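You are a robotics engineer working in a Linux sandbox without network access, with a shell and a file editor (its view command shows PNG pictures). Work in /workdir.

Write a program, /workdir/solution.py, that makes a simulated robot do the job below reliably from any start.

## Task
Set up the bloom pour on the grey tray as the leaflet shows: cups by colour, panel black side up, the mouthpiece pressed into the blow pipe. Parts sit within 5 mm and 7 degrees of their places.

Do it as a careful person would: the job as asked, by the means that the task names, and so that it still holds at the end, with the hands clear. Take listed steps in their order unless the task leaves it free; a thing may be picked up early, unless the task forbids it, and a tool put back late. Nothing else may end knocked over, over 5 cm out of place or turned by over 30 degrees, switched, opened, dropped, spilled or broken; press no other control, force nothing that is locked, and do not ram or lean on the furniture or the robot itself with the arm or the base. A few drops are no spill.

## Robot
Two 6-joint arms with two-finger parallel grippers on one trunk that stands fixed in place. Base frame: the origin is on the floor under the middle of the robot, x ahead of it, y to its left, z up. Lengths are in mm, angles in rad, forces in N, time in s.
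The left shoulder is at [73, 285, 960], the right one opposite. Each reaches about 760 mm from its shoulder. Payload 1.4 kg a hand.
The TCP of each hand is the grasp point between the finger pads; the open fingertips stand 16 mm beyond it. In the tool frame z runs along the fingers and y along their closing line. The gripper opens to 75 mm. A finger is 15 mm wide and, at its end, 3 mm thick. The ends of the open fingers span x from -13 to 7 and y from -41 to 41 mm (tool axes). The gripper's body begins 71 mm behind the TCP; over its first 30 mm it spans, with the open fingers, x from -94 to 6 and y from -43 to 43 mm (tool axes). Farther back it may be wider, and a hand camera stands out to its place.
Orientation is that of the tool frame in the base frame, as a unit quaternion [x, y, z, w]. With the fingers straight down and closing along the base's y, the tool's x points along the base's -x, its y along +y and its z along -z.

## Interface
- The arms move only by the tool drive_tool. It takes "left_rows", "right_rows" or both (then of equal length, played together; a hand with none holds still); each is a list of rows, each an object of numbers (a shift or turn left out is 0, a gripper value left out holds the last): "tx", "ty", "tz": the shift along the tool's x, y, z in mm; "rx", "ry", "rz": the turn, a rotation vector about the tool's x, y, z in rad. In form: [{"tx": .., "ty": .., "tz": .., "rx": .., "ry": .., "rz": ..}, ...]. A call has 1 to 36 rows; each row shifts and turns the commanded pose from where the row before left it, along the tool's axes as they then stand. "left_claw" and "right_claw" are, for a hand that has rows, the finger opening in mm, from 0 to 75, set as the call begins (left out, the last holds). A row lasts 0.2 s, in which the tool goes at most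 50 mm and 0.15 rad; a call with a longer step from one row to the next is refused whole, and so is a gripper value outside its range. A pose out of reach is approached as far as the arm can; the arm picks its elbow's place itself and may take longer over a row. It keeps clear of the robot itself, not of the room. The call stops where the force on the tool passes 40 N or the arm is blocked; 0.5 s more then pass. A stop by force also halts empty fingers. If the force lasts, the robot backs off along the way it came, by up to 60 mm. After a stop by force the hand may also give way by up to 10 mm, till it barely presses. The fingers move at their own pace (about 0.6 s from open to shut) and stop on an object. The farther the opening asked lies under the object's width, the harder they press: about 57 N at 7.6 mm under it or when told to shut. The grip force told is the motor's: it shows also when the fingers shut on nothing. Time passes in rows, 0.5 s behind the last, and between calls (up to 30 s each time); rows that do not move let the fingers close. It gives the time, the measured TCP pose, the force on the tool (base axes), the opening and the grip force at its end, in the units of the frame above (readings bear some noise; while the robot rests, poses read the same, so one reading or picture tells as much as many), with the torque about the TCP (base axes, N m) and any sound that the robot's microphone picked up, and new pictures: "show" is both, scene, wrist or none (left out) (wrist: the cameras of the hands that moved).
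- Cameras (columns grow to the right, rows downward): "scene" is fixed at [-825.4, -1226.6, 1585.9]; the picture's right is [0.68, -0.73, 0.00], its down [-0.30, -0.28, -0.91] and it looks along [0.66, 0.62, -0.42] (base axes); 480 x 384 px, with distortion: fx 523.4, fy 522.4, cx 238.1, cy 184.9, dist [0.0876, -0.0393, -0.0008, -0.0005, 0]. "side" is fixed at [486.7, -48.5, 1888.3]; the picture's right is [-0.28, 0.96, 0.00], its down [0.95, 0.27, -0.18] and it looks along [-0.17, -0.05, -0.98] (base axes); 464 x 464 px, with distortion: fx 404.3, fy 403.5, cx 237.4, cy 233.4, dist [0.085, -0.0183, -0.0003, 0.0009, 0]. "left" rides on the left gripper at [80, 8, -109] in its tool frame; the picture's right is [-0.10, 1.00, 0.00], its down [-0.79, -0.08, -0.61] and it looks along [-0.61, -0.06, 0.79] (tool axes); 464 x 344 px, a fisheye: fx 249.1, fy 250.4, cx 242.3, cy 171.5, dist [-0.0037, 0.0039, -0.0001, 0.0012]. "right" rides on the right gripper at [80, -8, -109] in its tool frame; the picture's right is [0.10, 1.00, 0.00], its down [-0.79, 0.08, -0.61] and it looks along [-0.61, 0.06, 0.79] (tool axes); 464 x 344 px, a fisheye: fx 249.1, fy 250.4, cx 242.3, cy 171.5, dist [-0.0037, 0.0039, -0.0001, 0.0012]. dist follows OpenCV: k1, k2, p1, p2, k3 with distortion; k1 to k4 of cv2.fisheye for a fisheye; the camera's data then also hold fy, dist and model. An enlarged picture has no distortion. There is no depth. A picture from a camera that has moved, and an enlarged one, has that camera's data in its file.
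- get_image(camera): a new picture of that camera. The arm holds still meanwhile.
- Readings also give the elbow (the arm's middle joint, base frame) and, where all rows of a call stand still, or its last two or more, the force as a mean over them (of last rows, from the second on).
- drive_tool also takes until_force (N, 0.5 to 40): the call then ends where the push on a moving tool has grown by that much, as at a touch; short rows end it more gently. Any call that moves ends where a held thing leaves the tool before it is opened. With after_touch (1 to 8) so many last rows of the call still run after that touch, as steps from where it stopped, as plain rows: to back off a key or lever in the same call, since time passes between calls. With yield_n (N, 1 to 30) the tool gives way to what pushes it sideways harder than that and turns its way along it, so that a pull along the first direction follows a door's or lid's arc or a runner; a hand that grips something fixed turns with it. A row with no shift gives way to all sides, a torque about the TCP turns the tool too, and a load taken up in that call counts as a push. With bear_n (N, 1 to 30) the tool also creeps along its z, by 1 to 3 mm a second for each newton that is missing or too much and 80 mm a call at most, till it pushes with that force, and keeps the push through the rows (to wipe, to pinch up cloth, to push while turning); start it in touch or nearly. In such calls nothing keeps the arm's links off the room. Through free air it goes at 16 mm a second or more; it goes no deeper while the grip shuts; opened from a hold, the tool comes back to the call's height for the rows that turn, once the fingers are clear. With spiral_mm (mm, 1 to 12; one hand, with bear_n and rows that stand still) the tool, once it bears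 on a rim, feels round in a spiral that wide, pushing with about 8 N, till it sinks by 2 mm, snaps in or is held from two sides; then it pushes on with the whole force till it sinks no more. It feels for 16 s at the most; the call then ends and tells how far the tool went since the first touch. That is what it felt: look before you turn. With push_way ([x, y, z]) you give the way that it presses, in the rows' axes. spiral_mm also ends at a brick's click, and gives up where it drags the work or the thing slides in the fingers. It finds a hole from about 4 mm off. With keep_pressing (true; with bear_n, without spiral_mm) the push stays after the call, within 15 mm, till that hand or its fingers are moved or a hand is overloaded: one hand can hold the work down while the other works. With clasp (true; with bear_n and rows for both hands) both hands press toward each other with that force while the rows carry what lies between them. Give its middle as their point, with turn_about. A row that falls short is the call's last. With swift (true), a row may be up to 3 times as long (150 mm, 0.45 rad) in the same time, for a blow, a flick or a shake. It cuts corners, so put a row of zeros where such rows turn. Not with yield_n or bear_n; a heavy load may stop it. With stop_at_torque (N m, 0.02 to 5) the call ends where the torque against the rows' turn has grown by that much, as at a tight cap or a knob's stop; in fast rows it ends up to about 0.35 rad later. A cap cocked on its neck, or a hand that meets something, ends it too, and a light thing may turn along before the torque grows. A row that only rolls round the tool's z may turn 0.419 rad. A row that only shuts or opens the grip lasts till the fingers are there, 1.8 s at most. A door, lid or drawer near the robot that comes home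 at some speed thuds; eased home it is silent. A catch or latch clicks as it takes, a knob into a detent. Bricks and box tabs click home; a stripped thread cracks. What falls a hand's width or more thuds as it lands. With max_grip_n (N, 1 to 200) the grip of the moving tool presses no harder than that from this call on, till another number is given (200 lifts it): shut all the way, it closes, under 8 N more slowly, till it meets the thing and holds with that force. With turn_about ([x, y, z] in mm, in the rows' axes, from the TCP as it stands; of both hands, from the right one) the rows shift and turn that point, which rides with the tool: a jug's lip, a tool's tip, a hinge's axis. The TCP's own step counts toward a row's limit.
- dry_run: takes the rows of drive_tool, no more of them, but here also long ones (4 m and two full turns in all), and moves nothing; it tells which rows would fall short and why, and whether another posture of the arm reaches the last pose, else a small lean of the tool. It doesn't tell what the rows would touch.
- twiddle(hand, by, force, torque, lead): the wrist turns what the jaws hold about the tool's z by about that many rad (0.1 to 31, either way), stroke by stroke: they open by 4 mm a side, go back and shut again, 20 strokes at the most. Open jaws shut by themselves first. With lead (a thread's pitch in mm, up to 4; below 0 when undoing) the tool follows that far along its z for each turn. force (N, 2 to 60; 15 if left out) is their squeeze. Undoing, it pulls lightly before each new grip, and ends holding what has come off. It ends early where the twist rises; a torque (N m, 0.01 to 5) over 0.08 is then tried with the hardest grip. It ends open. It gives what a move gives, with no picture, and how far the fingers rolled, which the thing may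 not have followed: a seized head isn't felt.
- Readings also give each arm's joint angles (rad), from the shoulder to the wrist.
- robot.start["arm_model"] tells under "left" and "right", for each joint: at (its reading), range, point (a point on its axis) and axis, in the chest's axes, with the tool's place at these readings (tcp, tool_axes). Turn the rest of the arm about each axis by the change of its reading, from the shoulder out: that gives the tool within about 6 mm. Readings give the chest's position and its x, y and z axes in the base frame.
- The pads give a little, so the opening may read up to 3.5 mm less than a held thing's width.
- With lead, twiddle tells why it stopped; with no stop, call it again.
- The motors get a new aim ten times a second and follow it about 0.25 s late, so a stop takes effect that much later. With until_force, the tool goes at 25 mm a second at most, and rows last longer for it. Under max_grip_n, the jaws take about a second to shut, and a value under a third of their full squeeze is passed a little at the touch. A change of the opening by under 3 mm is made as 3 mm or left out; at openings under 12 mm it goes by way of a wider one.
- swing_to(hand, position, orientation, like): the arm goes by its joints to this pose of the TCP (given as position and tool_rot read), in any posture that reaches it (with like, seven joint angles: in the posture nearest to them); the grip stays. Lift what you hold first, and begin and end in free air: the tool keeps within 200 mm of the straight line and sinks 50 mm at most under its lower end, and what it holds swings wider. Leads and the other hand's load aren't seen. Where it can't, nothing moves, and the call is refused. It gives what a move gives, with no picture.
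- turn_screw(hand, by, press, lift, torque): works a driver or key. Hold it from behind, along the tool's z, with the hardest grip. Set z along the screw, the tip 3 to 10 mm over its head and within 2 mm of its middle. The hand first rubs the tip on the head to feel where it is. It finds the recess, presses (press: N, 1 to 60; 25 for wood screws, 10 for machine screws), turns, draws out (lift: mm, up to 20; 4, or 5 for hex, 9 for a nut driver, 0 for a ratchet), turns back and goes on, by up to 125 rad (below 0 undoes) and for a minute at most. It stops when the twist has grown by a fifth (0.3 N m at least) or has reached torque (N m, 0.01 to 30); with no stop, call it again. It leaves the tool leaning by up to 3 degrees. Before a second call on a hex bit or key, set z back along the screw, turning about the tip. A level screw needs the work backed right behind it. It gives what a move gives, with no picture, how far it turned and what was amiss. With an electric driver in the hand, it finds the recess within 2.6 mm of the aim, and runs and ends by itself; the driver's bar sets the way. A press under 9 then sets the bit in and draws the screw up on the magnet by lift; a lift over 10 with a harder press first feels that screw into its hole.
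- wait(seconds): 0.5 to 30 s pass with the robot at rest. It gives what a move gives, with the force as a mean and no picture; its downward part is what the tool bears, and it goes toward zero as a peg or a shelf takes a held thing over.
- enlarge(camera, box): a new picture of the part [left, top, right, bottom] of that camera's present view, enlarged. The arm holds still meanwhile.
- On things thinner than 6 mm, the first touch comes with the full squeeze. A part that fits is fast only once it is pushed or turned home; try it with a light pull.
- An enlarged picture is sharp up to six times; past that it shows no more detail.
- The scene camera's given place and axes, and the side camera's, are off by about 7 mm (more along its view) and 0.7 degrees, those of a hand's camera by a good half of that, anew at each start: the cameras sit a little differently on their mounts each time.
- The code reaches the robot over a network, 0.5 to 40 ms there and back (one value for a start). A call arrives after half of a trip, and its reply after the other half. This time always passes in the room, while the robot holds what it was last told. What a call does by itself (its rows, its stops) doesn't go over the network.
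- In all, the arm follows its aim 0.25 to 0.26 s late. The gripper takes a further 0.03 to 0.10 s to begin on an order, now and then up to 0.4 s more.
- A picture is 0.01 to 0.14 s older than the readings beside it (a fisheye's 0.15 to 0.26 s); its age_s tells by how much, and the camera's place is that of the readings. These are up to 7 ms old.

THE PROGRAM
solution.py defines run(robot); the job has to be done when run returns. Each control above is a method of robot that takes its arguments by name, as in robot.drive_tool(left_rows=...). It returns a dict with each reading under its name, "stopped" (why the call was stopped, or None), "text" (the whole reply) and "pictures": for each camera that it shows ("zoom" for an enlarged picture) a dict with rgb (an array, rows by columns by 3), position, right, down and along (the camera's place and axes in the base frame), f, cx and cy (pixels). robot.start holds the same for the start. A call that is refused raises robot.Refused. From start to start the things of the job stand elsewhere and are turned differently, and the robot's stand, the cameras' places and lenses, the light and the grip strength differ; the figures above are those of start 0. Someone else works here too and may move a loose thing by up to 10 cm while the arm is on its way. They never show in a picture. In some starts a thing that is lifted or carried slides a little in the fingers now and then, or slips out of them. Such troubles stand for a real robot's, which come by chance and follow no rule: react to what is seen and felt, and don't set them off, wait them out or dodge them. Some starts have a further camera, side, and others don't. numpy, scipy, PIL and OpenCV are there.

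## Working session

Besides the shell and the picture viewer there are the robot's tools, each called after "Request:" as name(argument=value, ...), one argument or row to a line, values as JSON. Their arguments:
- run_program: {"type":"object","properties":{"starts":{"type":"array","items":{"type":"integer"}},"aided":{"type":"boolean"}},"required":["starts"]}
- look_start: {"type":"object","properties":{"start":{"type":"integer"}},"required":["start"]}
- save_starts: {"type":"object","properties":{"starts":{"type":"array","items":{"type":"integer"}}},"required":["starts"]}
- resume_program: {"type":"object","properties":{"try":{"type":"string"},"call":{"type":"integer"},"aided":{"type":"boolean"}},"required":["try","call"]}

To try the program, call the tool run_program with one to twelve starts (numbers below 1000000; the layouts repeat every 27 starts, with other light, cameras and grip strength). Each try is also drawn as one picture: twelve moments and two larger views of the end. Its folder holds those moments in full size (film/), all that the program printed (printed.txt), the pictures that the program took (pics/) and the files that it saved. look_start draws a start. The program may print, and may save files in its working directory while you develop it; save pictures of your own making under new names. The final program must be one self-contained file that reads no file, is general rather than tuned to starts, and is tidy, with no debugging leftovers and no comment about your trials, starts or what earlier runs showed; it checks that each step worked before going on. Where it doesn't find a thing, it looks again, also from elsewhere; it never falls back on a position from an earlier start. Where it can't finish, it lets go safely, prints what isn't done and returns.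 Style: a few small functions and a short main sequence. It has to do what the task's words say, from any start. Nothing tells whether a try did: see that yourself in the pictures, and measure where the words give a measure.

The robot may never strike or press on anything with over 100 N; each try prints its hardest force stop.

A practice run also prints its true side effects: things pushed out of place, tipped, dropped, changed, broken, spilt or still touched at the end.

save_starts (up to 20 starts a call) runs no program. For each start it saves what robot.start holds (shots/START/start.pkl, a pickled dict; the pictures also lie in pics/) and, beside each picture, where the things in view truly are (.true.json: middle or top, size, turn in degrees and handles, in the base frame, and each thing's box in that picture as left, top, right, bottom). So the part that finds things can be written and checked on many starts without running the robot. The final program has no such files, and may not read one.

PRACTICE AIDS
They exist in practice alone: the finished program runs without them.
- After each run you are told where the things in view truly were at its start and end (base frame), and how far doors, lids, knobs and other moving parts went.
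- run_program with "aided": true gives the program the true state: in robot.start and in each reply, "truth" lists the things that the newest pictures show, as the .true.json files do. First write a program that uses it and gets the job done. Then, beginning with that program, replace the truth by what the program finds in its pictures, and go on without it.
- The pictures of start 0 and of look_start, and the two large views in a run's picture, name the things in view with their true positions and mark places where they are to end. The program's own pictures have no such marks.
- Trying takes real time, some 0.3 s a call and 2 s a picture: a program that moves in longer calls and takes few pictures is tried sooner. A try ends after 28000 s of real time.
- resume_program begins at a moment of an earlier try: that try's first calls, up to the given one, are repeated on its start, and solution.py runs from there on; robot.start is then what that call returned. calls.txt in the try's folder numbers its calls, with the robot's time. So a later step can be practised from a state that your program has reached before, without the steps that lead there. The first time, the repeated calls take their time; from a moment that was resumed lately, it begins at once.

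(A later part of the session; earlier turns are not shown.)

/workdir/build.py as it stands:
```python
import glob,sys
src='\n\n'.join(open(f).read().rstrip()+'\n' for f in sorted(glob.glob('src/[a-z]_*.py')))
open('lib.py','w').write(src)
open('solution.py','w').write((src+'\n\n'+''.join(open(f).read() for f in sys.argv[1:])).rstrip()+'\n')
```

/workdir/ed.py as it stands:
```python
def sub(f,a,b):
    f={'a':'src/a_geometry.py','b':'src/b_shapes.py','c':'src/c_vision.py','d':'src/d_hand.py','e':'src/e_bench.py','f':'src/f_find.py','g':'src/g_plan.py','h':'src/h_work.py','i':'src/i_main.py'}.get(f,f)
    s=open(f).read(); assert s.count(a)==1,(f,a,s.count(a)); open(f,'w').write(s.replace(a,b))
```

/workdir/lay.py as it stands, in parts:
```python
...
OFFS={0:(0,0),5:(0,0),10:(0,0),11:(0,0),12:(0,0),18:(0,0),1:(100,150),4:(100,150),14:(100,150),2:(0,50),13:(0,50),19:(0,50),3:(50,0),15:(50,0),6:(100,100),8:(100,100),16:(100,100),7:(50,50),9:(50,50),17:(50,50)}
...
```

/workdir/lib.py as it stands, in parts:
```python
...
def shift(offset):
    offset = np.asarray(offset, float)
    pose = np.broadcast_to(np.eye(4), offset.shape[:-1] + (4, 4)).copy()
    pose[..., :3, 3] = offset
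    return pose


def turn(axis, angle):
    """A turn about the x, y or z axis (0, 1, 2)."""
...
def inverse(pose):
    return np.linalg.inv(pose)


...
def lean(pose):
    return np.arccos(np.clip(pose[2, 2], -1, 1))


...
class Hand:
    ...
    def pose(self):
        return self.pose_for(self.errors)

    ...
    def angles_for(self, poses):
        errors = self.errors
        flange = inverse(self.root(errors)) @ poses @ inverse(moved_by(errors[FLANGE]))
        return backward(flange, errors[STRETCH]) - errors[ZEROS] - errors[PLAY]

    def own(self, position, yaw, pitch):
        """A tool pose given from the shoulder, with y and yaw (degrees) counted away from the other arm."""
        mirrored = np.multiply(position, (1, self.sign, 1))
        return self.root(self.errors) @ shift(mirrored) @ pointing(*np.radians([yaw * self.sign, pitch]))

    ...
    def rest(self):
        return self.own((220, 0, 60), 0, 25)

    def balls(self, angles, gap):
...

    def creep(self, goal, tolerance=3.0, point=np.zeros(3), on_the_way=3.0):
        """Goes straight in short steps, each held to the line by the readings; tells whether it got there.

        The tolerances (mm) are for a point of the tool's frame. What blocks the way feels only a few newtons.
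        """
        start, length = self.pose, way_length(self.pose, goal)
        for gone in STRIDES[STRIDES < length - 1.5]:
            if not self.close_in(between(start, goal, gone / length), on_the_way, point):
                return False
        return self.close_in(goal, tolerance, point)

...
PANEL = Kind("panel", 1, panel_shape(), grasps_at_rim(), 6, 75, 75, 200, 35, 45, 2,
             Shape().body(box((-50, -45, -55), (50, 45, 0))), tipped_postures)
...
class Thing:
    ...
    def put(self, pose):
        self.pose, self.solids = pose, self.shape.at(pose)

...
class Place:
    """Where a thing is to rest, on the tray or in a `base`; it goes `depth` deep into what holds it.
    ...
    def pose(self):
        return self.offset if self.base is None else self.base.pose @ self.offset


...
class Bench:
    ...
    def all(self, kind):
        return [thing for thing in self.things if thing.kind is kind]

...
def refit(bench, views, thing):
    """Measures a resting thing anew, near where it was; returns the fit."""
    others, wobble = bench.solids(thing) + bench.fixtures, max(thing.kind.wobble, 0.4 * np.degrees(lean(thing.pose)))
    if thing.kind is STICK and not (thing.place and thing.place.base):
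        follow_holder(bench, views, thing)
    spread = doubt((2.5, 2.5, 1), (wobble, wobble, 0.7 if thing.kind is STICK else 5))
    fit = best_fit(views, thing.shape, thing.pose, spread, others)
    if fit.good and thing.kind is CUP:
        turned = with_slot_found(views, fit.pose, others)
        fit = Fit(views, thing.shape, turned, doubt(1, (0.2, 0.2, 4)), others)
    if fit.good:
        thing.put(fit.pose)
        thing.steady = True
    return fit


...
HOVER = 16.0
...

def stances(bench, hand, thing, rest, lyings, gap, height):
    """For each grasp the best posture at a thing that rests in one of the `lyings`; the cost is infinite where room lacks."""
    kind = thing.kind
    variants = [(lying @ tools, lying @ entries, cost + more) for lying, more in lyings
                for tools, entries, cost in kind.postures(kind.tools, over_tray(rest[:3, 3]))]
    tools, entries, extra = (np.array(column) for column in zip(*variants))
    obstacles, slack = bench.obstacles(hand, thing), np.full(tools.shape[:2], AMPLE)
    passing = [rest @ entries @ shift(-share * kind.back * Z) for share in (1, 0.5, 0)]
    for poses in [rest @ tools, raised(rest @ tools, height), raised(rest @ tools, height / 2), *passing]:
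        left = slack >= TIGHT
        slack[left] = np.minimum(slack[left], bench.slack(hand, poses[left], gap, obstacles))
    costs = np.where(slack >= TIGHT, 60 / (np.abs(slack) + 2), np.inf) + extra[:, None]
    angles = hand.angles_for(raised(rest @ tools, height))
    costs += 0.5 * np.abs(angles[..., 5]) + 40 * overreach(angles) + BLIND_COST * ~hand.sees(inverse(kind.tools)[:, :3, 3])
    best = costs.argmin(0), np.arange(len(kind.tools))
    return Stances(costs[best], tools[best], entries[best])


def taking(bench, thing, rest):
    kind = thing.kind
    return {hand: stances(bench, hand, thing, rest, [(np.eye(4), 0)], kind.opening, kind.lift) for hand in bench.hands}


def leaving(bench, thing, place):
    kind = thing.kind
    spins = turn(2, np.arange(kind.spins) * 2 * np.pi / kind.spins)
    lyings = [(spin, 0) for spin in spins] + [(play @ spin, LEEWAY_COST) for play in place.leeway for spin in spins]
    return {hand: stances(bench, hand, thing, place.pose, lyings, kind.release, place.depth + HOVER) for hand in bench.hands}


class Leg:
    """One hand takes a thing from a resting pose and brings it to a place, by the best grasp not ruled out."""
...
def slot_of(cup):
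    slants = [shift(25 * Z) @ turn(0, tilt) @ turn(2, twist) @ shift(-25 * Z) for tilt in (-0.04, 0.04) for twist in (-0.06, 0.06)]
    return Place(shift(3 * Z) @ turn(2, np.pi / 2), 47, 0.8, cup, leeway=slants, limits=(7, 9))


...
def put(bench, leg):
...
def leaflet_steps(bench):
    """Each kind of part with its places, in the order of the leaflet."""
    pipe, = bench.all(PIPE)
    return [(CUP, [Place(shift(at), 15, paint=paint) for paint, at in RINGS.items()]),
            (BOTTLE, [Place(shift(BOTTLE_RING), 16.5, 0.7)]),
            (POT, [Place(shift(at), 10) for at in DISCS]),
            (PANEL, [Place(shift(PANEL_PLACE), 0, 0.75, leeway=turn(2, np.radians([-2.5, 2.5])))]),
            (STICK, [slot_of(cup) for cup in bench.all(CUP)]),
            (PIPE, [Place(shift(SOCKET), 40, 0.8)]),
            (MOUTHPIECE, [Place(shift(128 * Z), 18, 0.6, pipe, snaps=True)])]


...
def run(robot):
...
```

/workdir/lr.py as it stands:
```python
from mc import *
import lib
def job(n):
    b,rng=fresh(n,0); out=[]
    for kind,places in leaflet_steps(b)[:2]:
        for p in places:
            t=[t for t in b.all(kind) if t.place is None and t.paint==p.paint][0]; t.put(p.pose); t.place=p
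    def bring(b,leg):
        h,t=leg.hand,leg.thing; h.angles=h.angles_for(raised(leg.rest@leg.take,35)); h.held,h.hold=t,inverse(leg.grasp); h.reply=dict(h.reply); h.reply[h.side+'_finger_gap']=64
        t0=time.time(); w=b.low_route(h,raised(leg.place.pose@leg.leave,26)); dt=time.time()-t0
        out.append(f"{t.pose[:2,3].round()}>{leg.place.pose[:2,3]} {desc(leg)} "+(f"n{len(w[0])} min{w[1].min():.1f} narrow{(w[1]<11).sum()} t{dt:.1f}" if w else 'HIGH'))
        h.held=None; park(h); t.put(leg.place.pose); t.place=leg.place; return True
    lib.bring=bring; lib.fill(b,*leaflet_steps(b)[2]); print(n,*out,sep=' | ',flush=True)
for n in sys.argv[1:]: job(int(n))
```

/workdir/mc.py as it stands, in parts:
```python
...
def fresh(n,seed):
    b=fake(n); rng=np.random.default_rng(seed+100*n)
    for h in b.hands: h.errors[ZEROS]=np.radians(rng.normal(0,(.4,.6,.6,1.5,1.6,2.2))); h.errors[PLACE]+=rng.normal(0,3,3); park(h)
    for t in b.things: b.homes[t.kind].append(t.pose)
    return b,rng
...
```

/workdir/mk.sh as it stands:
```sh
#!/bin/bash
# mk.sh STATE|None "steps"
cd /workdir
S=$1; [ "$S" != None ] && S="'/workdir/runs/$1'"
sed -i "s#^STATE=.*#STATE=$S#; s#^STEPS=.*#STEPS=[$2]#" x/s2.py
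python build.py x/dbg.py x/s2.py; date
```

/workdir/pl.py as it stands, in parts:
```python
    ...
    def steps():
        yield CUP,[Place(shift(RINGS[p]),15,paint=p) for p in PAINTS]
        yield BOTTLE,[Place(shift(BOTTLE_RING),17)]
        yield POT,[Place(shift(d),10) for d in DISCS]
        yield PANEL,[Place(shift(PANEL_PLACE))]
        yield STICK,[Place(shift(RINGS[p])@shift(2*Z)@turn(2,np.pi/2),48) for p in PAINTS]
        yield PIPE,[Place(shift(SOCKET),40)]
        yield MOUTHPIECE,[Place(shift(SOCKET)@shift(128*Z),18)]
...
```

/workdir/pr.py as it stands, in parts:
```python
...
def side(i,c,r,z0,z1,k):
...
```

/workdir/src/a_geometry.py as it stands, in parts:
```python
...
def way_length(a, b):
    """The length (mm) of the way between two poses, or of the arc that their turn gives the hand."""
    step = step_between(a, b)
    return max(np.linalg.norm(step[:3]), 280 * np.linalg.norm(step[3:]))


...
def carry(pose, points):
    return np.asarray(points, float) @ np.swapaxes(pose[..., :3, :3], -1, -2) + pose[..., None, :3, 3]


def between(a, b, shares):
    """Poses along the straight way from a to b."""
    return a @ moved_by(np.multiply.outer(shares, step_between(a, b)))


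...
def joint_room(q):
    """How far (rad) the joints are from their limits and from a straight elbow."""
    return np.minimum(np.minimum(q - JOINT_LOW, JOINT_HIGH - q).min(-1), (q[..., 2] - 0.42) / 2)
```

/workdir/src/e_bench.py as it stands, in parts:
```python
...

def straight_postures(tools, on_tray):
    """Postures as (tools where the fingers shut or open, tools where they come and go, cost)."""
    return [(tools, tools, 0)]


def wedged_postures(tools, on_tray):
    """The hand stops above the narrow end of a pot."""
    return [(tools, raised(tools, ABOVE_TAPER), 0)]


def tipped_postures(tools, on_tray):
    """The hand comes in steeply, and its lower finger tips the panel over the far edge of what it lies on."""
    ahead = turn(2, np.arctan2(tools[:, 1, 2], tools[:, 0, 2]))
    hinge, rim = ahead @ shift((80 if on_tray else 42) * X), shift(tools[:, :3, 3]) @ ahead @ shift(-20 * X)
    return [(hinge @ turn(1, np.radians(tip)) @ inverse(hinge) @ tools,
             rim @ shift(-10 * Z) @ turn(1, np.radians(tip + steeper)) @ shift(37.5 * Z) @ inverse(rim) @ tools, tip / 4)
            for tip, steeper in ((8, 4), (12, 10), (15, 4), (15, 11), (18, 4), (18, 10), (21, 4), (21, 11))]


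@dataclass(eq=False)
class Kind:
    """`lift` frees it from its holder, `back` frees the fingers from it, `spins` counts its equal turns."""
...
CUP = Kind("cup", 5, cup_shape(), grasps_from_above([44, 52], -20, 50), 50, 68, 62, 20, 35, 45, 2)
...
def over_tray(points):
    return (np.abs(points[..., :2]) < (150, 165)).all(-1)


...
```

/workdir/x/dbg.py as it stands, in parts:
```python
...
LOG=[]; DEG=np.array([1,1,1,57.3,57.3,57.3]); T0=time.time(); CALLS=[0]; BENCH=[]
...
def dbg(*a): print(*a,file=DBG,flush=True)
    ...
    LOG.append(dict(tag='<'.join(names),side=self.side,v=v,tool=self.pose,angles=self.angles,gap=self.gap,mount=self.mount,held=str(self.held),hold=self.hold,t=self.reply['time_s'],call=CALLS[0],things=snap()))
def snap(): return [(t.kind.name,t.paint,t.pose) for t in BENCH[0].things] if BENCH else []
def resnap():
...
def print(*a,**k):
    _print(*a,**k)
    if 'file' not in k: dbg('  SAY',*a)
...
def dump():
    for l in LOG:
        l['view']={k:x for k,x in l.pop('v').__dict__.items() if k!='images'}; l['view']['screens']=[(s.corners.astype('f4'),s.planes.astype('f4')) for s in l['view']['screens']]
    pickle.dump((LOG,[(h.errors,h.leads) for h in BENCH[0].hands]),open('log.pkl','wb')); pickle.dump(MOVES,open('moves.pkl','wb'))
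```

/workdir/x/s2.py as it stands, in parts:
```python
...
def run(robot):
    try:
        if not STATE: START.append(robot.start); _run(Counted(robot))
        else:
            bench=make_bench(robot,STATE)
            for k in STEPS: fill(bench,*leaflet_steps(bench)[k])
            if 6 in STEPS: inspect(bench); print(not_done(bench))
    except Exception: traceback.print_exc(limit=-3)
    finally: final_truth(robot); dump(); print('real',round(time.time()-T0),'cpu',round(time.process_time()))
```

```bash
cd /workdir; for s in 074_start19 074_start10; do awk '/^==/{p=/panel/&&!n++} p' runs/$s/dbg.txt | cut -c1-210 | grep -v "cal"; done;  grep -h "^==.*panel" runs/066_*/dbg.txt runs/06[0-5]*/dbg.txt | cut -c1-120
```

```text
  grip 75 -> 74.9 0.1N z 292.8
  #124 refit panel 296/0.61 [ 0.2 -0.4  1.4  0.4 -0.   0.6] -> [-74.5 304.7  55.9] yaw 0 lean 0.4 ERR[ 0.8 -0.4  0.9]
  creep 3mm n4  [ 1.1 -0.5  2. ] w1.6 f11 
  creep 42mm n14  [-0.4 -0.  -0.5] w3.7 f12 
  #125 refit panel 137/0.75 [-1.  -0.4 -0.5  0.2  0.1  0.1] -> [-75.5 304.4  55.4] yaw 0 lean 0.6 ERR[-0.2 -0.8  0.4]
  creep 34mm n15  [ 0.4 -0.   0.6] w1.2 f11 
  TRUE before [([5.7, 0.1, 35.0], 140.0), ([-83.3, 53.1, 35.0], 107.0), ([-75.3, 306.1, 63.0], -90.0), ([-82.3, -53.9, 35.0], -171.0)] belief [-75.5 304.3  58.4]
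  grip 0 -> 5.4 51.2N z 103.4
  TRUE after [([5.7, 0.1, 35.0], 140.0), ([-83.3, 53.1, 35.0], 107.0), ([-77.3, 313.1, 74.0], -91.0), ([-82.3, -53.9, 35.0], -171.0)] belief [-75.5 304.3  58.4]
  took 5.4 51.2N z 103
  creep 35mm n9  [ 0.3  0.2 -0.7] w3.5 f4 
  #127 hold 322/0.83 [-3.4 -0.4  3.9 -0.1 -0.5 -0. ] ERR[ 0.6 -0.4  0.1]
  creep 7mm n3  [ 0.4  0.5 -1.4] w1.6 f2 
  #129 hold 318/0.85 [ 0.3  1.7  1.  -0.5 -0.1  0.1] ERR[ 1.5  0.3 -0.2]
  creep 4mm n4  [-0.3  0.6  1.8] w0.7 f2 
  creep 4mm n2  [-0.3 -0.1  1.8] w0.6 f3 
  creep 3mm n4  [0.5 0.9 1.9] w3.2 f3 
  TRUE before [([5.7, 0.1, 35.0], 140.0), ([-80.3, 51.1, 34.0], 110.0), ([-53.3, 7.1, 98.0], -92.0), ([-82.3, -53.9, 35.0], -171.0)] belief [-52.6   6.5  97.4]
  grip 75 -> 74.9 0.0N z 127.6
  TRUE after [([5.7, 1.1, 35.0], 140.0), ([-81.3, 52.1, 35.0], 110.0), ([-37.3, 34.1, 68.0], -96.0), ([-82.3, -53.9, 35.0], -171.0)] belief [-53.    6.3  97.3]
  creep 47mm n8  [0.4 0.2 0.2] w2.7 f4 
  creep 22mm n4  [-3.  -0.3 -1.6] w2.8 f3 
  #131 refit panel 98/0.20 [  2.3   3.5   0.9   0.   -0.  -33.2] -> [-50.   0.  65.] yaw 2 lean 0.0 ERR[-12.7 -34.1   0. ]
  RELOCATE panel
  #132 refit panel 58/0.24 [  1.1   1.9   0.7   0.   -0.  -33.5] -> [-50.   0.  65.] yaw 2 lean 0.0 ERR[-12.7 -34.1   0. ]
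  #133 refit panel 130/0.31 [  7.3  12.6   0.3   0.1  -0.1 -24.3] -> [-50.   0.  65.] yaw 2 lean 0.0 ERR[-12.7 -34.1   0. ]
  #133 refit panel 375/0.94 [-0.  -0.  -0.2  0.1  0.   0. ] -> [-37.7  33.8  64.4] yaw -6 lean 0.1 ERR[-0.4 -0.3 -0.6]
  found panel [-37.7  33.8  64.4]
  TRUE away [([5.7, 1.1, 35.0], 140.0), ([-81.3, 52.1, 35.0], 110.0), ([-37.3, 34.1, 68.0], -96.0), ([-82.3, -53.9, 35.0], -171.0)] belief [-37.7  33.8  67.4]
  PUT panel misfit [36.   5.9]
  grip 75 -> 75.0 0.0N z 289.5
  #116 refit panel 368/0.75 [ 0.2 -0.   1.2  0.7 -0.1  0.2] -> [-75.  304.6  55.8] yaw 0 lean 0.7 ERR[ 0.3 -0.6  0.8]
  creep 5mm n2  [ 2.   0.4 -0.5] w2.0 f3 
  creep 40mm n7  [ 0.9 -1.8 -2.3] w3.0 f9 
  #117 refit panel 165/0.81 [ 0.2 -0.2  1.   0.1 -0.1  0.8] -> [-74.7 304.4  56.8] yaw 1 lean 0.8 ERR[ 0.6 -0.7  1.8]
  creep 40mm n9  [-1.1 -0.3 -0.6] w1.8 f8 
  TRUE before [([5.7, 0.1, 35.0], -60.0), ([-82.3, 55.1, 35.0], -164.0), ([-75.3, 306.1, 63.0], -90.0), ([-82.3, -53.9, 35.0], -125.0)] belief [-74.7 304.4  59.8]
  grip 0 -> 5.4 60.0N z 105.6
  TRUE after [([5.7, 0.1, 35.0], -60.0), ([-82.3, 55.1, 35.0], -164.0), ([-77.3, 313.1, 73.0], -91.0), ([-82.3, -53.9, 35.0], -125.0)] belief [-74.7 304.4  59.8]
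  took 5.4 60.0N z 106
  creep 35mm n9  [-1.  -1.1 -2.5] w2.2 f5 
  #119 hold 312/0.80 [-0.2 -0.7  5.7 -0.  -0.9 -0.6] ERR[ 0.6 -0.5 -0.2]
  creep 6mm n3  [ 0.1 -0.3 -1.5] w0.6 f6 
  #121 hold 323/0.82 [ 0.1  1.   1.2 -0.1  0.1 -0.3] ERR[ 0.4  0.2 -0.2]
  creep 3mm n7  [0.5 0.4 2.1] w1.4 f3 
  creep 4mm n1  [-0.7  0.3  2.3] w1.0 f3 
  creep 3mm n2  [1.1 0.8 1.5] w1.7 f5 
  TRUE before [([5.7, 0.1, 35.0], -60.0), ([-81.3, 51.1, 34.0], -164.0), ([-51.3, 7.1, 98.0], -91.0), ([-82.3, -53.9, 35.0], -125.0)] belief [-51.1   6.8  97. ]
  grip 75 -> 75.0 0.1N z 130.4
  TRUE after [([5.7, 0.1, 35.0], -59.0), ([-81.3, 52.1, 35.0], -164.0), ([-31.3, 37.1, 68.0], -97.0), ([-82.3, -53.9, 35.0], -125.0)] belief [-51.2   6.4  96.3]
  creep 49mm n8  [1.5 0.4 0.4] w1.6 f3 
  creep 22mm n4  [ 1.5 -0.  -0.7] w1.6 f3 
  #123 refit panel 89/0.18 [  7.   11.6   1.4   0.2  -0.2 -32.2] -> [-50.   0.  65.] yaw 1 lean 0.0 ERR[-18.7 -37.1   0. ]
  RELOCATE panel
  #124 refit panel 56/0.23 [  3.9   2.    0.8   0.   -0.  -38.2] -> [-50.   0.  65.] yaw 1 lean 0.0 ERR[-18.7 -37.1   0. ]
  #125 refit panel 127/0.27 [ 10.1  12.    2.   -0.    0.1 -29.6] -> [-50.   0.  65.] yaw 1 lean 0.0 ERR[-18.7 -37.1   0. ]
  #125 refit panel 407/0.91 [ 0.   0.  -0.1  0.1  0.   0. ] -> [-31.4  37.7  64.3] yaw -7 lean 0.1 ERR[-0.1  0.6 -0.7]
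  found panel [-31.4  37.7  64.3]
  TRUE away [([5.7, 0.1, 35.0], -59.0), ([-81.3, 52.1, 35.0], -164.0), ([-31.3, 37.1, 68.0], -97.0), ([-82.3, -53.9, 35.0], -125.0)] belief [-31.4  37.7  67.3]
  PUT panel misfit [42.   7.1]
== call 681 t822 right panel [-75.  304.4] -> [-50.   0.  65.] cost 43 yaw 20 pitch 69 h 3
== call 768 t913 left panel [-40.5  37.2] -> [-50.   0.  65.] cost 17 yaw -3 pitch 78 h 3
== call 719 t858 right panel [-74.9 304.8] -> [-50.   0.  65.] cost 35 yaw 30 pitch 69 h 3
== call 818 t945 left panel [-37.6  47.2] -> [-50.   0.  65.] cost 18 yaw -1 pitch 78 h 3
== call 690 t796 right panel [-75.  304.9] -> [-50.   0.  65.] cost 19 yaw 166 pitch 78 h 3
== call 796 t862 right panel [-74.5 305.1] -> [-50.   0.  65.] cost 22 yaw 170 pitch 79 h 3
== call 905 t929 right panel [-73.9 306. ] -> [-50.   0.  65.] cost 22 yaw -23 pitch 75 h 3
```

```bash
cd /workdir; cat > pn2.py <<'EOF'
from mc import *
import lib
def tipof(T,g): return round(np.degrees(lean(T@inverse(g))))
def job(n,seed):
    b,rng=fresh(n,seed); steps=leaflet_steps(b)
    for kind,places in steps[:3]:
        for p in places:
            t=[t for t in b.all(kind) if t.place is None and t.paint==p.paint][0]; t.put(p.pose); t.place=p
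    t,=b.all(PANEL); place=steps[3][1][0]; st=taking(b,t,t.pose); print('start',n,OFFS[n%27])
    for x,y,yaw in [(0,0,0)]+[(x,y,yaw) for x,y in((0,0),(20,0),(0,20),(0,-20),(-15,0)) for yaw in (-.8,-.4,0,.4,.8,1.2,1.57)][::1]:
        stop=Place(place.pose@shift((x,y,0))@turn(2,yaw)) if (x,y,yaw)!=(0,0,0) else place
        l=Leg(t,t.pose,stop,st,leaving(b,t,stop))
        if np.isinf(l.cost): continue
        l2=Leg(t,stop.pose,place,taking(b,t,stop.pose),leaving(b,t,place))
        d=(stop.pose@l.leave)[:3,2]
        print(f'  {x},{y},{yaw}: {l.hand.side[0]} c{l.cost:.0f} tips {tipof(l.take,l.grasp)},{tipof(l.leave,l.grasp)} dir {np.degrees(np.arctan2(d[1],d[0])):.0f} | {l2.hand.side[0]} c{l2.cost:.0f} tips {tipof(l2.take,l2.grasp)},{tipof(l2.leave,l2.grasp)}',end=';' )
    print()
for n in sys.argv[1:]: job(int(n),0)
EOF
python build.py; (python pn2.py 10 > /tmp/a10.txt &  python pn2.py 19 > /tmp/a19.txt; wait); cat /tmp/a10.txt /tmp/a19.txt | tr ';' '\n' | awk '!/cinf/' | paste - - | cut -c1-150
```

```text
start 10 (0, 0)	  0,0,0: r c32 tips 21,21 dir 110 | l c16 tips 8,8
  0,0,-0.4: r c27 tips 21,15 dir 75 | r c29 tips 15,21	  0,0,0: r c32 tips 21,21 dir 110 | l c16 tips 8,8
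  20,0,-0.8: r c46 tips 21,21 dir 72 | r c39 tips 12,21	  20,0,-0.4: r c29 tips 21,21 dir 100 | r c25 tips 12,21
  20,0,0: r c33 tips 21,21 dir 104 | r c21 tips 12,8	  0,20,-0.4: r c27 tips 21,15 dir 75 | r c30 tips 15,21
  0,20,0: r c26 tips 21,21 dir 118 | l c15 tips 12,8	  0,-20,-0.4: r c22 tips 21,8 dir 86 | r c27 tips 8,21
  0,-20,0: r c25 tips 21,15 dir 104 | r c15 tips 8,8	  -15,0,0: r c31 tips 21,21 dir 108 | l c23 tips 12,8
  -15,0,0.4: r c38 tips 21,21 dir 121 | r c27 tips 21,15	
start 19 (0, 50)	  0,0,0: r c30 tips 21,21 dir 116 | l c17 tips 12,12
  0,0,-0.4: r c28 tips 21,21 dir 75 | r c30 tips 21,21	  0,0,0: r c30 tips 21,21 dir 116 | l c17 tips 12,12
  20,0,-0.4: r c27 tips 18,18 dir 78 | r c28 tips 21,21	  20,0,0: r c30 tips 21,21 dir 114 | l c20 tips 12,8
  0,20,-0.4: r c29 tips 21,15 dir 75 | r c27 tips 15,21	  0,20,0: r c29 tips 21,18 dir 108 | l c17 tips 15,12
  0,20,0.4: r c31 tips 21,21 dir 126 | r c25 tips 21,12	  0,-20,-0.4: r c23 tips 21,12 dir 86 | r c25 tips 12,21
  0,-20,0: r c24 tips 21,21 dir 114 | r c16 tips 8,12	  0,-20,0.4: r c39 tips 21,21 dir 121 | r c31 tips 21,12
  -15,0,0: r c31 tips 21,21 dir 108 | l c22 tips 8,8	  -15,0,0.4: r c38 tips 21,21 dir 121 | r c25 tips 21,12
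	
```

```bash
cd /workdir; cat > e6.py <<'EOF'
from ed import sub
sub('g','limits=(7, 9))','limits=(12, 12))')
sub('i','18, 0.6, pipe, snaps=True)])]','18, 0.6, pipe, snaps=True, limits=(9, 9))])]')
sub('f','''    if fit.good and thing.kind is CUP:
''','''    if fit.good and thing.kind is CUP and not (thing.steady and thing.place):
''')
sub('d','''    def creep(self, goal, tolerance=3.0, point=np.zeros(3), on_the_way=3.0):
        """Goes straight in short steps, each held to the line by the readings; tells whether it got there.

        The tolerances (mm) are for a point of the tool's frame. What blocks the way feels only a few newtons.
        """
        start, length = self.pose, way_length(self.pose, goal)
''','''    def within_reach(self, goal, point):
        """The goal or, where the joints cannot take it, a pose that has the point there but is turned less."""
        poses = between(goal, self.pose, np.linspace(0, 1, 9))
        poses[:, :3, 3] += carry(goal, [point]) - carry(poses, [point])[:, 0]
        return poses[joint_room(self.angles_for(poses)).clip(max=0).argmax()]

    def creep(self, goal, tolerance=3.0, point=np.zeros(3), on_the_way=3.0):
        """Goes straight in short steps, each held to the line by the readings; tells whether it got there.

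        The tolerances (mm) are for a point of the tool's frame. What blocks the way feels only a few newtons.
        """
        start, goal = self.pose, self.within_reach(goal, point)
        if joint_room(self.angles_for(goal)) < min(0, joint_room(self.angles)) - 0.015:
            return False
        length = way_length(start, goal)
''')
sub('d','''        return self.own((220, 0, 60), 0, 25)
''','''        """Out of the other arm's way, as far as the wall on the left allows."""
        return self.own((220, 0, 60), 0, 25) if self.side == "left" else self.own((195, 105, 60), 28, 25)
''')
sub('e','''def straight_postures(tools, on_tray):''','''def straight_postures(tools, *_):''')
sub('e','''def wedged_postures(tools, on_tray):''','''def wedged_postures(tools, *_):''')
s=open('src/e_bench.py').read(); a=s.index('def tipped_postures'); b=s.index('@dataclass(eq=False)\nclass Kind')
s=s[:a]+'''def tipped_postures(tools, on_tray, letting_go):
    """The hand comes in steeply, and its lower finger tips the panel over the far edge of what it lies on.

    Let go on a steep slope, the panel slides on, so it is then let go short of its place.
    """
    ahead = turn(2, np.arctan2(tools[:, 1, 2], tools[:, 0, 2]))
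    hinge = ahead @ shift((80 if on_tray else 42) * X)
    for tip, steeper in ((8, 4), (12, 10), (15, 4), (15, 11), (18, 4), (18, 10), (21, 4), (21, 11)):
        short = 20 if on_tray and letting_go and tip > 15 else 0
        level = ahead @ shift(-short * X) @ inverse(ahead) @ tools
        rim = shift(level[:, :3, 3]) @ ahead @ shift(-20 * X)
        entries = rim @ shift(-10 * Z) @ turn(1, np.radians(tip + steeper)) @ shift(37.5 * Z) @ inverse(rim) @ level
        yield hinge @ turn(1, np.radians(tip)) @ inverse(hinge) @ level, entries, tip / 4 + short / 2


'''+s[b:]
open('src/e_bench.py','w').write(s)
sub('g','''def stances(bench, hand, thing, rest, lyings, gap, height):''','''def stances(bench, hand, thing, rest, lyings, height, letting_go):''')
sub('g','''    kind = thing.kind
    variants = [(lying @ tools, lying @ entries, cost + more) for lying, more in lyings
                for tools, entries, cost in kind.postures(kind.tools, over_tray(rest[:3, 3]))]''','''    kind, gap = thing.kind, thing.kind.release if letting_go else thing.kind.opening
    variants = [(lying @ tools, lying @ entries, cost + more) for lying, more in lyings
                for tools, entries, cost in kind.postures(kind.tools, over_tray(rest[:3, 3]), letting_go)]''')
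sub('g','''    kind = thing.kind
    return {hand: stances(bench, hand, thing, rest, [(np.eye(4), 0)], kind.opening, kind.lift) for hand in bench.hands}''','''    return {hand: stances(bench, hand, thing, rest, [(np.eye(4), 0)], thing.kind.lift, False) for hand in bench.hands}''')
sub('g','''lyings, kind.release, place.depth + HOVER) for hand''','''lyings, place.depth + HOVER, True) for hand''')
EOF
python e6.py; python - <<'EOF'
s=open('/workdir/x/dbg.py').read()
s=s.replace("def snap():","""    if len(LOG)>16: freeze(LOG[-17])
def freeze(l):
    if 'v' in l: l['view']={k:x for k,x in l.pop('v').__dict__.items() if k!='images'}; l['view']['screens']=[(s.corners.astype('f4'),s.planes.astype('f4')) for s in l['view']['screens']]
def snap():""")
a=s.index("        l['view']={k:x for k,x in l.pop('v').__dict__.items() if k!='images'}; l['view']['screens']=[(s.corners.astype('f4'),s.planes.astype('f4')) for s in l['view']['screens']]\n    pickle")
s=s[:a]+"        freeze(l)\n"+s[s.index("    pickle.dump((LOG"):]
open('/workdir/x/dbg.py','w').write(s)
s=open('/workdir/x/s2.py').read()
s=s.replace("'cpu',round(time.process_time()))","'cpu',round(time.process_time()),'rss',__import__('resource').getrusage(0).ru_maxrss//1024)")
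open('/workdir/x/s2.py','w').write(s)
EOF
grep -n "def carry" -A4 src/a_geometry.py; grep -n "def park" -A3 lay.py; python build.py; cat pl.py | grep -n "def desc" -A6; (timeout 280 python mc.py all 1 10 14 16 > /tmp/a1.txt 2>&1 & timeout 280 python mc.py all 1 19 3 7 > /tmp/a2.txt 2>&1; wait); cat /tmp/a1.txt /tmp/a2.txt | cut -c1-700
```

```text
88:def carry(pose, points):
89-    return np.asarray(points, float) @ np.swapaxes(pose[..., :3, :3], -1, -2) + pose[..., None, :3, 3]
90-
91-
92-def between(a, b, shares):
27:def park(h): h.angles=h.angles_for(h.root(h.errors)@shift((220,0,60))@pointing(0,np.radians(25)))
3:def desc(p):
4-    T=p.rest@p.take; pitch=np.degrees(np.arccos(-T[2,2])); y=T[:3,1] if p.thing.kind is not PANEL else np.cross(Z,T[:3,2])
5-    E=p.place.pose@p.leave; g=p.choice[1]
6-    return f"{p.hand.side[0]}{p.thing.paint[:2] if p.thing.paint else ''}[{p.starts[p.hand].costs[g]:.0f}+{p.ends[p.hand].costs[g]:.0f} y{np.degrees(np.arctan2(-y[0],y[1])):.0f} p{pitch:.0f}"+(f"/{np.degrees(np.arccos(-E[2,2])):.0f}" if p.thing.kind is PANEL else f" h{p.grasp[2,3]:.0f}{'s' if lean(p.leave@inverse(p.grasp))>.01 else ''}" if p.thing.kind is STICK else '')+"]"
7-def sim(b,p):
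8-    h,t=p.hand,p.thing; k=t.kind; s=''
9-    try: b.route(h,h.pose,t.pose@p.come@shift(-k.back*Z),k.opening)
10 0 (0, 0) t51 cup rpu[3+3 y30 p10] rye[4+7 y-0 p0] rbl[6+3 y60 p30] rpi[4+4 y30 p10] rpi[3+4 y28 p0] rwh[4+4 y15 p0] rwh[4+4 y40 p20] | bottle r[4+6 y97 p20] | pot l[4+3 y-16 p0] r[4+3 y85 p10] l[5+4 y90 p30] | panel r[24+8 y86 p69/82] | stick -315>127:r[6+4 y-0 p50 h100] -356>62:r[6+4 y-0 p30 h100] -274>-0:r[4+4 y-0 p20 h119] -233>-126:r[5+4 y-0 p0 h110] -192>-63:r[3+4 y-0 p10 h100] | pipe r[4+3 y30 p0] | mouthpiece r[4+3 y-90 p40]
14 0 (100, 150) t24 cup lpu[3+4 y-45 p20] lye[3+4 y-60 p30] lbl[4+4 y-30 p30] lpi[3+5 y-75 p20] lwh[4+6 y-72 p50] | bottle l[8+5 y-48 p50] | pot l[4+3 y-70 p0] r[4+3 y115 p10] l[4+3 y30 p30] | panel r[8+9 y86 p78/82] | stick -192>126:l[9+16 y-0 p50 h88s] -233>-0:r[5+10 y-0 p70 h119s] -315>-192:r[4+4 y-0 p40 h119] -191>64:l[5+9 y1 p50 h110s] -274>-63:r[3+5 y-0 p60 h88] -356>-125:r[6+7 y-0 p50 h100s] | pipe r[5+3 y-0 p30] | mouthpiece r[4+3 y-60 p50]
16 0 (100, 100) t29 cup lpu[3+4 y-45 p20] lye[3+4 y-45 p30] lbl[4+5 y-30 p40] lpi[3+4 y-75 p40] rwh[3+3 y21 p0] lwh[5+5 y-90 p0] | bottle r[3+5 y15 p50] | pot l[4+3 y80 p0] r[4+3 y115 p10] l[5+4 y-0 p10] | panel r[8+7 y63 p75/78] | stick -192>125:l[8+16 y-0 p60 h88s] -315>64:r[5+10 y-0 p70 h119s] -233>-0:r[5+7 y-0 p70 h119] -274>-63:r[3+4 y-0 p60 h88] -356>-126:r[6+4 y-0 p50 h100] | pipe r[5+3 y-0 p20] | mouthpiece r[4+3 y-60 p50]
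19 0 (0, 50) t57 cup rye[4+5 y15 p0] rpu[4+3 y60 p20] rbl[6+3 y60 p40] rpi[4+4 y15 p20] rpi[4+5 y-11 p0] rwh[5+4 y15 p10] lwh[4+4 y-7 p0] | bottle r[4+6 y-75 p30] | pot l[4+3 y5 p0] r[4+4 y85 p10] l[4+5 y46 p40] | panel r[16+18 y104 p69/72] | stick -356>125:r[6+4 y-0 p50 h100] -315>63:r[4+4 y-0 p40 h119] -274>-0:r[4+4 y-0 p30 h119] -233>-64:r[4+4 y-0 p20 h119] -192>-125:r[4+4 y-0 p10 h100] | pipe r[4+4 y30 p0] | mouthpiece r[4+3 y-90 p40]
3 0 (50, 0) t28 cup rpu[4+3 y45 p20] rye[4+4 y75 p0] rpi[6+5 y105 p0] rbl[4+3 y45 p40] rwh[4+5 y-5 p0] lwh[4+5 y-66 p0] | bottle r[4+6 y-62 p30] | pot l[4+3 y-10 p0] r[4+3 y85 p10] l[4+3 y-15 p0] | panel r[9+8 y76 p78/78] | stick -274>126:r[6+5 y-0 p60 h100] -315>63:r[6+4 y-0 p50 h100] -233>0:r[4+4 y-0 p40 h119] -192>-63:r[3+4 y-0 p20 h88] -356>-125:r[3+4 y-0 p10 h100] | pipe r[4+4 y30 p0] | mouthpiece r[4+4 y-90 p40]
7 0 (50, 50) t28 cup rye[6+4 y-45 p0] lpu[3+3 y-45 p30] rpi[7+4 y75 p20] rbl[5+3 y60 p50] rwh[4+4 y18 p0] lwh[3+4 y-32 p10] | bottle r[4+5 y-65 p40] | pot l[4+3 y5 p0] r[4+3 y85 p10] l[4+3 y-15 p0] | panel r[9+8 y76 p78/78] | stick -192>126:l[9+4 y-0 p60 h88] -315>63:r[6+6 y-0 p50 h100] -356>-1:r[5+4 y-0 p40 h88] -274>-63:r[4+4 y-0 p40 h119] -233>-126:r[3+4 y-0 p20 h100] | pipe r[4+5 y45 p0] | mouthpiece r[4+3 y-90 p40]
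```

```bash
cd /workdir; sed -i 's#tip / 4 + short / 2#(tip + short) / 4#' src/e_bench.py; sed -i 's/^def park(h): .*/def park(h): h.angles=h.angles_for(h.rest)/' lay.py; python build.py; (timeout 280 python mc.py panel 2 10 0 > /tmp/a1.txt 2>&1 & timeout 280 python mc.py cup 1 16 14 1 10 > /tmp/a2.txt 2>&1; wait); cat /tmp/a1.txt /tmp/a2.txt | cut -c1-300; ./mk.sh None ""
```

```text
10 0 (0, 0) t5 panel r[16+13 y104 p69/72]
10 1 (0, 0) t6 panel r[16+13 y104 p69/72]
0 0 (0, 0) t6 panel r[16+13 y104 p69/72]
0 1 (0, 0) t6 panel r[16+13 y104 p69/72]
16 0 (100, 100) t5 cup lpu[3+4 y-45 p20] lye[3+4 y-45 p30] lwh[4+4 y-69 p40] lpi[5+4 y-60 p30] lbl[3+4 y-60 p40]
14 0 (100, 150) t5 cup lpu[3+4 y-45 p20] lye[3+4 y-60 p30] lbl[4+4 y-30 p30] lpi[3+5 y-75 p20] lwh[3+5 y-72 p40]
1 0 (100, 150) t5 cup lpu[3+4 y-45 p20] lye[3+4 y-60 p30] lbl[4+4 y-30 p30] lpi[3+5 y-60 p20] lwh[3+5 y-60 p40]
10 0 (0, 0) t22 cup rpu[3+3 y30 p10] rye[4+7 y-0 p0] rbl[6+3 y60 p30] rpi[4+4 y30 p10] rpi[3+4 y28 p0] rwh[4+4 y15 p0] rwh[4+4 y40 p20]
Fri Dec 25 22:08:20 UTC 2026
```

Request:
run_program(
  starts=[41,37,33,29],
)

```text
start 41: the program ran to its end; ended at 370 s after 232 calls; force stops 0; side effects: none; picture: runs/075_start41/film.png
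truly, at the start (base frame, mm): stand pot middle [542.0, 387.0, 759.0], turned -130.0 degrees; stand pot middle [542.0, 512.0, 759.0], turned 180.0 degrees; primed oval panel middle [367.0, 452.0, 787.0], turned -90.0 degrees; mixing stick middle [583.0, -45.0, 794.0], turned 0.0 degrees; lidded black paint cup middle [392.0, -158.0, 754.0], turned -90.0 degrees; lidded white paint cup middle [307.0, -250.0, 754.0], turned 138.0 degrees; stand pot middle [487.0, -150.0, 759.0], turned -80.0 degrees; lidded pink paint cup middle [317.0, -158.0, 754.0], turned -90.0 degrees; mixing stick middle [583.0, -168.0, 794.0], turned 0.0 degrees; mixing stick middle [583.0, -86.0, 794.0], turned 0.0 degrees; lidded yellow paint cup middle [317.0, -78.0, 754.0], turned -90.0 degrees; mixing stick middle [583.0, -209.0, 794.0], turned 0.0 degrees; lidded purple paint cup middle [392.0, -78.0, 754.0], turned -90.0 degrees; activator bottle middle [421.0, -260.0, 771.0], turned -168.0 degrees; short blow pipe middle [477.0, -245.0, 802.0], turned 180.0 degrees; mixing stick middle [583.0, -127.0, 794.0], turned 0.0 degrees
truly, at the end (base frame, mm): stand pot middle [542.0, 387.0, 759.0], turned -130.0 degrees; stand pot middle [542.0, 512.0, 759.0], turned 180.0 degrees; primed oval panel middle [367.0, 452.0, 787.0], turned -90.0 degrees; mixing stick middle [583.0, -45.0, 794.0], turned 0.0 degrees; lidded black paint cup middle [555.0, 272.0, 759.0], turned -90.0 degrees; lidded white paint cup middle [307.0, -250.0, 754.0], turned 138.0 degrees; stand pot middle [487.0, -150.0, 759.0], turned -80.0 degrees; lidded pink paint cup middle [317.0, -160.0, 754.0], turned -89.0 degrees; mixing stick middle [583.0, -168.0, 794.0], turned 0.0 degrees; mixing stick middle [583.0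, -86.0, 794.0], turned 0.0 degrees; lidded yellow paint cup middle [326.0, -118.0, 751.0], turned 75.0 degrees; mixing stick middle [583.0, -209.0, 794.0], turned 0.0 degrees; lidded purple paint cup middle [554.0, 148.0, 759.0], turned -90.0 degrees; activator bottle middle [421.0, -260.0, 771.0], turned -168.0 degrees; short blow pipe middle [477.0, -245.0, 802.0], turned 180.0 degrees; mixing stick middle [583.0, -127.0, 794.0], turned 0.0 degrees
Giving up: the yellow cup was not found again
Not done: cup, bottle, pot, panel, stick, pipe, mouthpiece
real 603 cpu 103 rss 313

start 37: the program ran to its end; ended at 1628 s after 1514 calls; force stops 0; side effects: none; picture: runs/075_start37/film.png
truly, at the start (base frame, mm): stand pot middle [457.0, 247.0, 759.0], turned -106.0 degrees; stand pot middle [427.0, 377.0, 759.0], turned 15.0 degrees; primed oval panel middle [267.0, 302.0, 787.0], turned -90.0 degrees; mixing stick middle [483.0, -195.0, 794.0], turned 0.0 degrees; lidded black paint cup middle [292.0, -308.0, 754.0], turned -90.0 degrees; lidded white paint cup middle [217.0, -388.0, 754.0], turned -90.0 degrees; stand pot middle [387.0, -300.0, 759.0], turned -80.0 degrees; lidded pink paint cup middle [217.0, -308.0, 754.0], turned -90.0 degrees; mixing stick middle [483.0, -318.0, 794.0], turned 0.0 degrees; mixing stick middle [483.0, -236.0, 794.0], turned 0.0 degrees; lidded yellow paint cup middle [217.0, -228.0, 754.0], turned -90.0 degrees; mixing stick middle [483.0, -359.0, 794.0], turned 0.0 degrees; lidded purple paint cup middle [292.0, -228.0, 754.0], turned -90.0 degrees; activator bottle middle [396.0, -213.0, 771.0], turned -8.0 degrees; short blow pipe middle [377.0, -395.0, 802.0], turned 180.0 degrees; mixing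 stick middle [483.0, -277.0, 794.0], turned 0.0 degrees
truly, at the end (base frame, mm): stand pot middle [347.0, -4.0, 764.0], turned -58.0 degrees; stand pot middle [259.0, 49.0, 764.0], turned -164.0 degrees; primed oval panel middle [293.0, -5.0, 797.0], turned -90.0 degrees; mixing stick middle [455.0, -68.0, 803.0], turned 91.0 degrees; lidded black paint cup middle [453.0, 123.0, 759.0], turned -91.0 degrees; lidded white paint cup middle [453.0, 59.0, 759.0], turned -89.0 degrees; stand pot middle [259.0, -59.0, 764.0], turned -123.0 degrees; lidded pink paint cup middle [454.0, -66.0, 759.0], turned -89.0 degrees; mixing stick middle [454.0, 125.0, 803.0], turned 89.0 degrees; mixing stick middle [454.0, -127.0, 803.0], turned 90.0 degrees; lidded yellow paint cup middle [453.0, -129.0, 759.0], turned -90.0 degrees; mixing stick middle [454.0, 62.0, 803.0], turned 91.0 degrees; lidded purple paint cup middle [454.0, -3.0, 759.0], turned -90.0 degrees; activator bottle middle [376.0, 124.0, 776.0], turned 170.0 degrees; short blow pipe middle [377.0, -135.0, 807.0], turned 180.0 degrees; mixing stick middle [455.0, -1.0, 803.0], turned 90.0 degrees
The bloom pour is set up.
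real 1991 cpu 156 rss 549

start 33: the program ran to its end; ended at 1777 s after 1818 calls; force stops 0; side effects: none; picture: runs/075_start33/film.png
truly, at the start (base frame, mm): stand pot middle [542.0, 337.0, 759.0], turned -130.0 degrees; stand pot middle [522.0, 477.0, 759.0], turned 73.0 degrees; primed oval panel middle [367.0, 402.0, 787.0], turned -90.0 degrees; mixing stick middle [583.0, -95.0, 794.0], turned 0.0 degrees; lidded black paint cup middle [392.0, -208.0, 754.0], turned -90.0 degrees; lidded white paint cup middle [293.0, -272.0, 754.0], turned 92.0 degrees; stand pot middle [485.0, -179.0, 759.0], turned -11.0 degrees; lidded pink paint cup middle [305.0, -200.0, 754.0], turned -17.0 degrees; mixing stick middle [583.0, -218.0, 794.0], turned 0.0 degrees; mixing stick middle [583.0, -136.0, 794.0], turned 0.0 degrees; lidded yellow paint cup middle [317.0, -128.0, 754.0], turned -90.0 degrees; mixing stick middle [583.0, -259.0, 794.0], turned 0.0 degrees; lidded purple paint cup middle [392.0, -128.0, 754.0], turned -90.0 degrees; activator bottle middle [422.0, -288.0, 771.0], turned 22.0 degrees; short blow pipe middle [477.0, -295.0, 802.0], turned 180.0 degrees; mixing stick middle [583.0, -177.0, 794.0], turned 0.0 degrees
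truly, at the end (base frame, mm): stand pot middle [447.0, 98.0, 764.0], turned -169.0 degrees; stand pot middle [359.0, 151.0, 764.0], turned -7.0 degrees; primed oval panel middle [394.0, 95.0, 797.0], turned -90.0 degrees; mixing stick middle [553.0, 220.0, 803.0], turned -86.0 degrees; lidded black paint cup middle [555.0, 222.0, 759.0], turned -86.0 degrees; lidded white paint cup middle [554.0, 159.0, 759.0], turned 90.0 degrees; stand pot middle [360.0, 43.0, 764.0], turned -144.0 degrees; lidded pink paint cup middle [555.0, 33.0, 759.0], turned 88.0 degrees; mixing stick middle [555.0, 99.0, 803.0], turned 89.0 degrees; mixing stick middle [555.0, 157.0, 803.0], turned -90.0 degrees; lidded yellow paint cup middle [555.0, -30.0, 759.0], turned -94.0 degrees; mixing stick middle [553.0, -29.0, 803.0], turned 86.0 degrees; lidded purple paint cup middle [555.0, 96.0, 759.0], turned -91.0 degrees; activator bottle middle [477.0, 226.0, 776.0], turned 55.0 degrees; short blow pipe middle [478.0, -35.0, 807.0], turned -131.0 degrees; mixing stick middle [553.0, 37.0, 803.0], turned 88.0 degrees
the left arm was stopped: stopped in row 6 (left hand): the held thing left the tool; the commanded pose is now the measured one
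things have been moved near the pot
the left arm was stopped: held up in a narrow place
The bloom pour is set up.
real 2107 cpu 124 rss 914

start 29: the program ran to its end; ended at 1572 s after 1497 calls; force stops 0; side effects: none; picture: runs/075_start29/film.png
truly, at the start (base frame, mm): stand pot middle [442.0, 287.0, 759.0], turned -130.0 degrees; stand pot middle [442.0, 412.0, 759.0], turned 180.0 degrees; primed oval panel middle [267.0, 352.0, 787.0], turned -90.0 degrees; mixing stick middle [483.0, -145.0, 794.0], turned 0.0 degrees; lidded black paint cup middle [292.0, -258.0, 754.0], turned -90.0 degrees; lidded white paint cup middle [217.0, -338.0, 754.0], turned -90.0 degrees; stand pot middle [387.0, -250.0, 759.0], turned -80.0 degrees; lidded pink paint cup middle [195.0, -246.0, 754.0], turned -167.0 degrees; mixing stick middle [483.0, -268.0, 794.0], turned 0.0 degrees; mixing stick middle [483.0, -186.0, 794.0], turned 0.0 degrees; lidded yellow paint cup middle [217.0, -178.0, 754.0], turned -90.0 degrees; mixing stick middle [483.0, -309.0, 794.0], turned 0.0 degrees; lidded purple paint cup middle [292.0, -178.0, 754.0], turned -90.0 degrees; activator bottle middle [322.0, -367.0, 771.0], turned -68.0 degrees; short blow pipe middle [377.0, -345.0, 802.0], turned 180.0 degrees; mixing stick middle [483.0, -227.0, 794.0], turned 0.0 degrees
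truly, at the end (base frame, mm): stand pot middle [347.0, 46.0, 764.0], turned -135.0 degrees; stand pot middle [258.0, 99.0, 764.0], turned 135.0 degrees; primed oval panel middle [292.0, 47.0, 797.0], turned -91.0 degrees; mixing stick middle [452.0, 170.0, 803.0], turned -90.0 degrees; lidded black paint cup middle [453.0, 173.0, 759.0], turned -90.0 degrees; lidded white paint cup middle [453.0, 111.0, 759.0], turned -90.0 degrees; stand pot middle [260.0, -6.0, 764.0], turned -120.0 degrees; lidded pink paint cup middle [454.0, -15.0, 759.0], turned -90.0 degrees; mixing stick middle [453.0, 113.0, 803.0], turned 90.0 degrees; mixing stick middle [454.0, -77.0, 803.0], turned 90.0 degrees; lidded yellow paint cup middle [454.0, -79.0, 759.0], turned -90.0 degrees; mixing stick middle [454.0, 49.0, 803.0], turned 91.0 degrees; lidded purple paint cup middle [453.0, 47.0, 759.0], turned -89.0 degrees; activator bottle middle [378.0, 175.0, 776.0], turned -79.0 degrees; short blow pipe middle [377.0, -85.0, 807.0], turned -135.0 degrees; mixing stick middle [454.0, -13.0, 803.0], turned 90.0 degrees
The bloom pour is set up.
real 1909 cpu 122 rss 898
```

```bash
cd /workdir; cat > ck.py <<'EOF'
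EOF
for d in runs/075_*; do echo $d; cat $d/printed.txt | tail -12; done
```

```text
runs/075_start29
The bloom pour is set up.
real 1909 cpu 122 rss 898
runs/075_start33
the left arm was stopped: stopped in row 6 (left hand): the held thing left the tool; the commanded pose is now the measured one
things have been moved near the pot
the left arm was stopped: held up in a narrow place
The bloom pour is set up.
real 2107 cpu 124 rss 914
runs/075_start37
The bloom pour is set up.
real 1991 cpu 156 rss 549
runs/075_start41
Giving up: the yellow cup was not found again
Not done: cup, bottle, pot, panel, stick, pipe, mouthpiece
real 603 cpu 103 rss 313
```

```bash
cd /workdir; awk '/^==/{p=/yellow/} p' runs/075_start41/dbg.txt | cut -c1-200 | head -60; grep "^==" runs/075_start41/dbg.txt | cut -c1-120; (/usr/bin/time -f %M python mc.py all 1 16 2>&1 | tail -1) || true; python - <<'EOF'
import subprocess,resource
subprocess.run(['python','mc.py','all','1','16'],cwd='/workdir',capture_output=True); print(resource.getrusage(resource.RUSAGE_CHILDREN).ru_maxrss//1024)
subprocess.run(['python','lr.py','16'],cwd='/workdir',capture_output=True); print(resource.getrusage(resource.RUSAGE_CHILDREN).ru_maxrss//1024)
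EOF
```

```text
== call 34 t165 left purple cup [ -50.3 -225.2] -> [112.   0.   5.] cost 10 yaw -45 pitch 20 h 52
== call 122 t315 left black cup [ -50.2 -304.8] -> [112. 126.   5.] cost 11 yaw -29 pitch 30 h 52
== call 200 t428 left pink cup [-125.  -304.9] -> [112. -63.   5.] cost 11 yaw -60 pitch 30 h 52
bash: line 425: /usr/bin/time: No such file or directory
269
732
```

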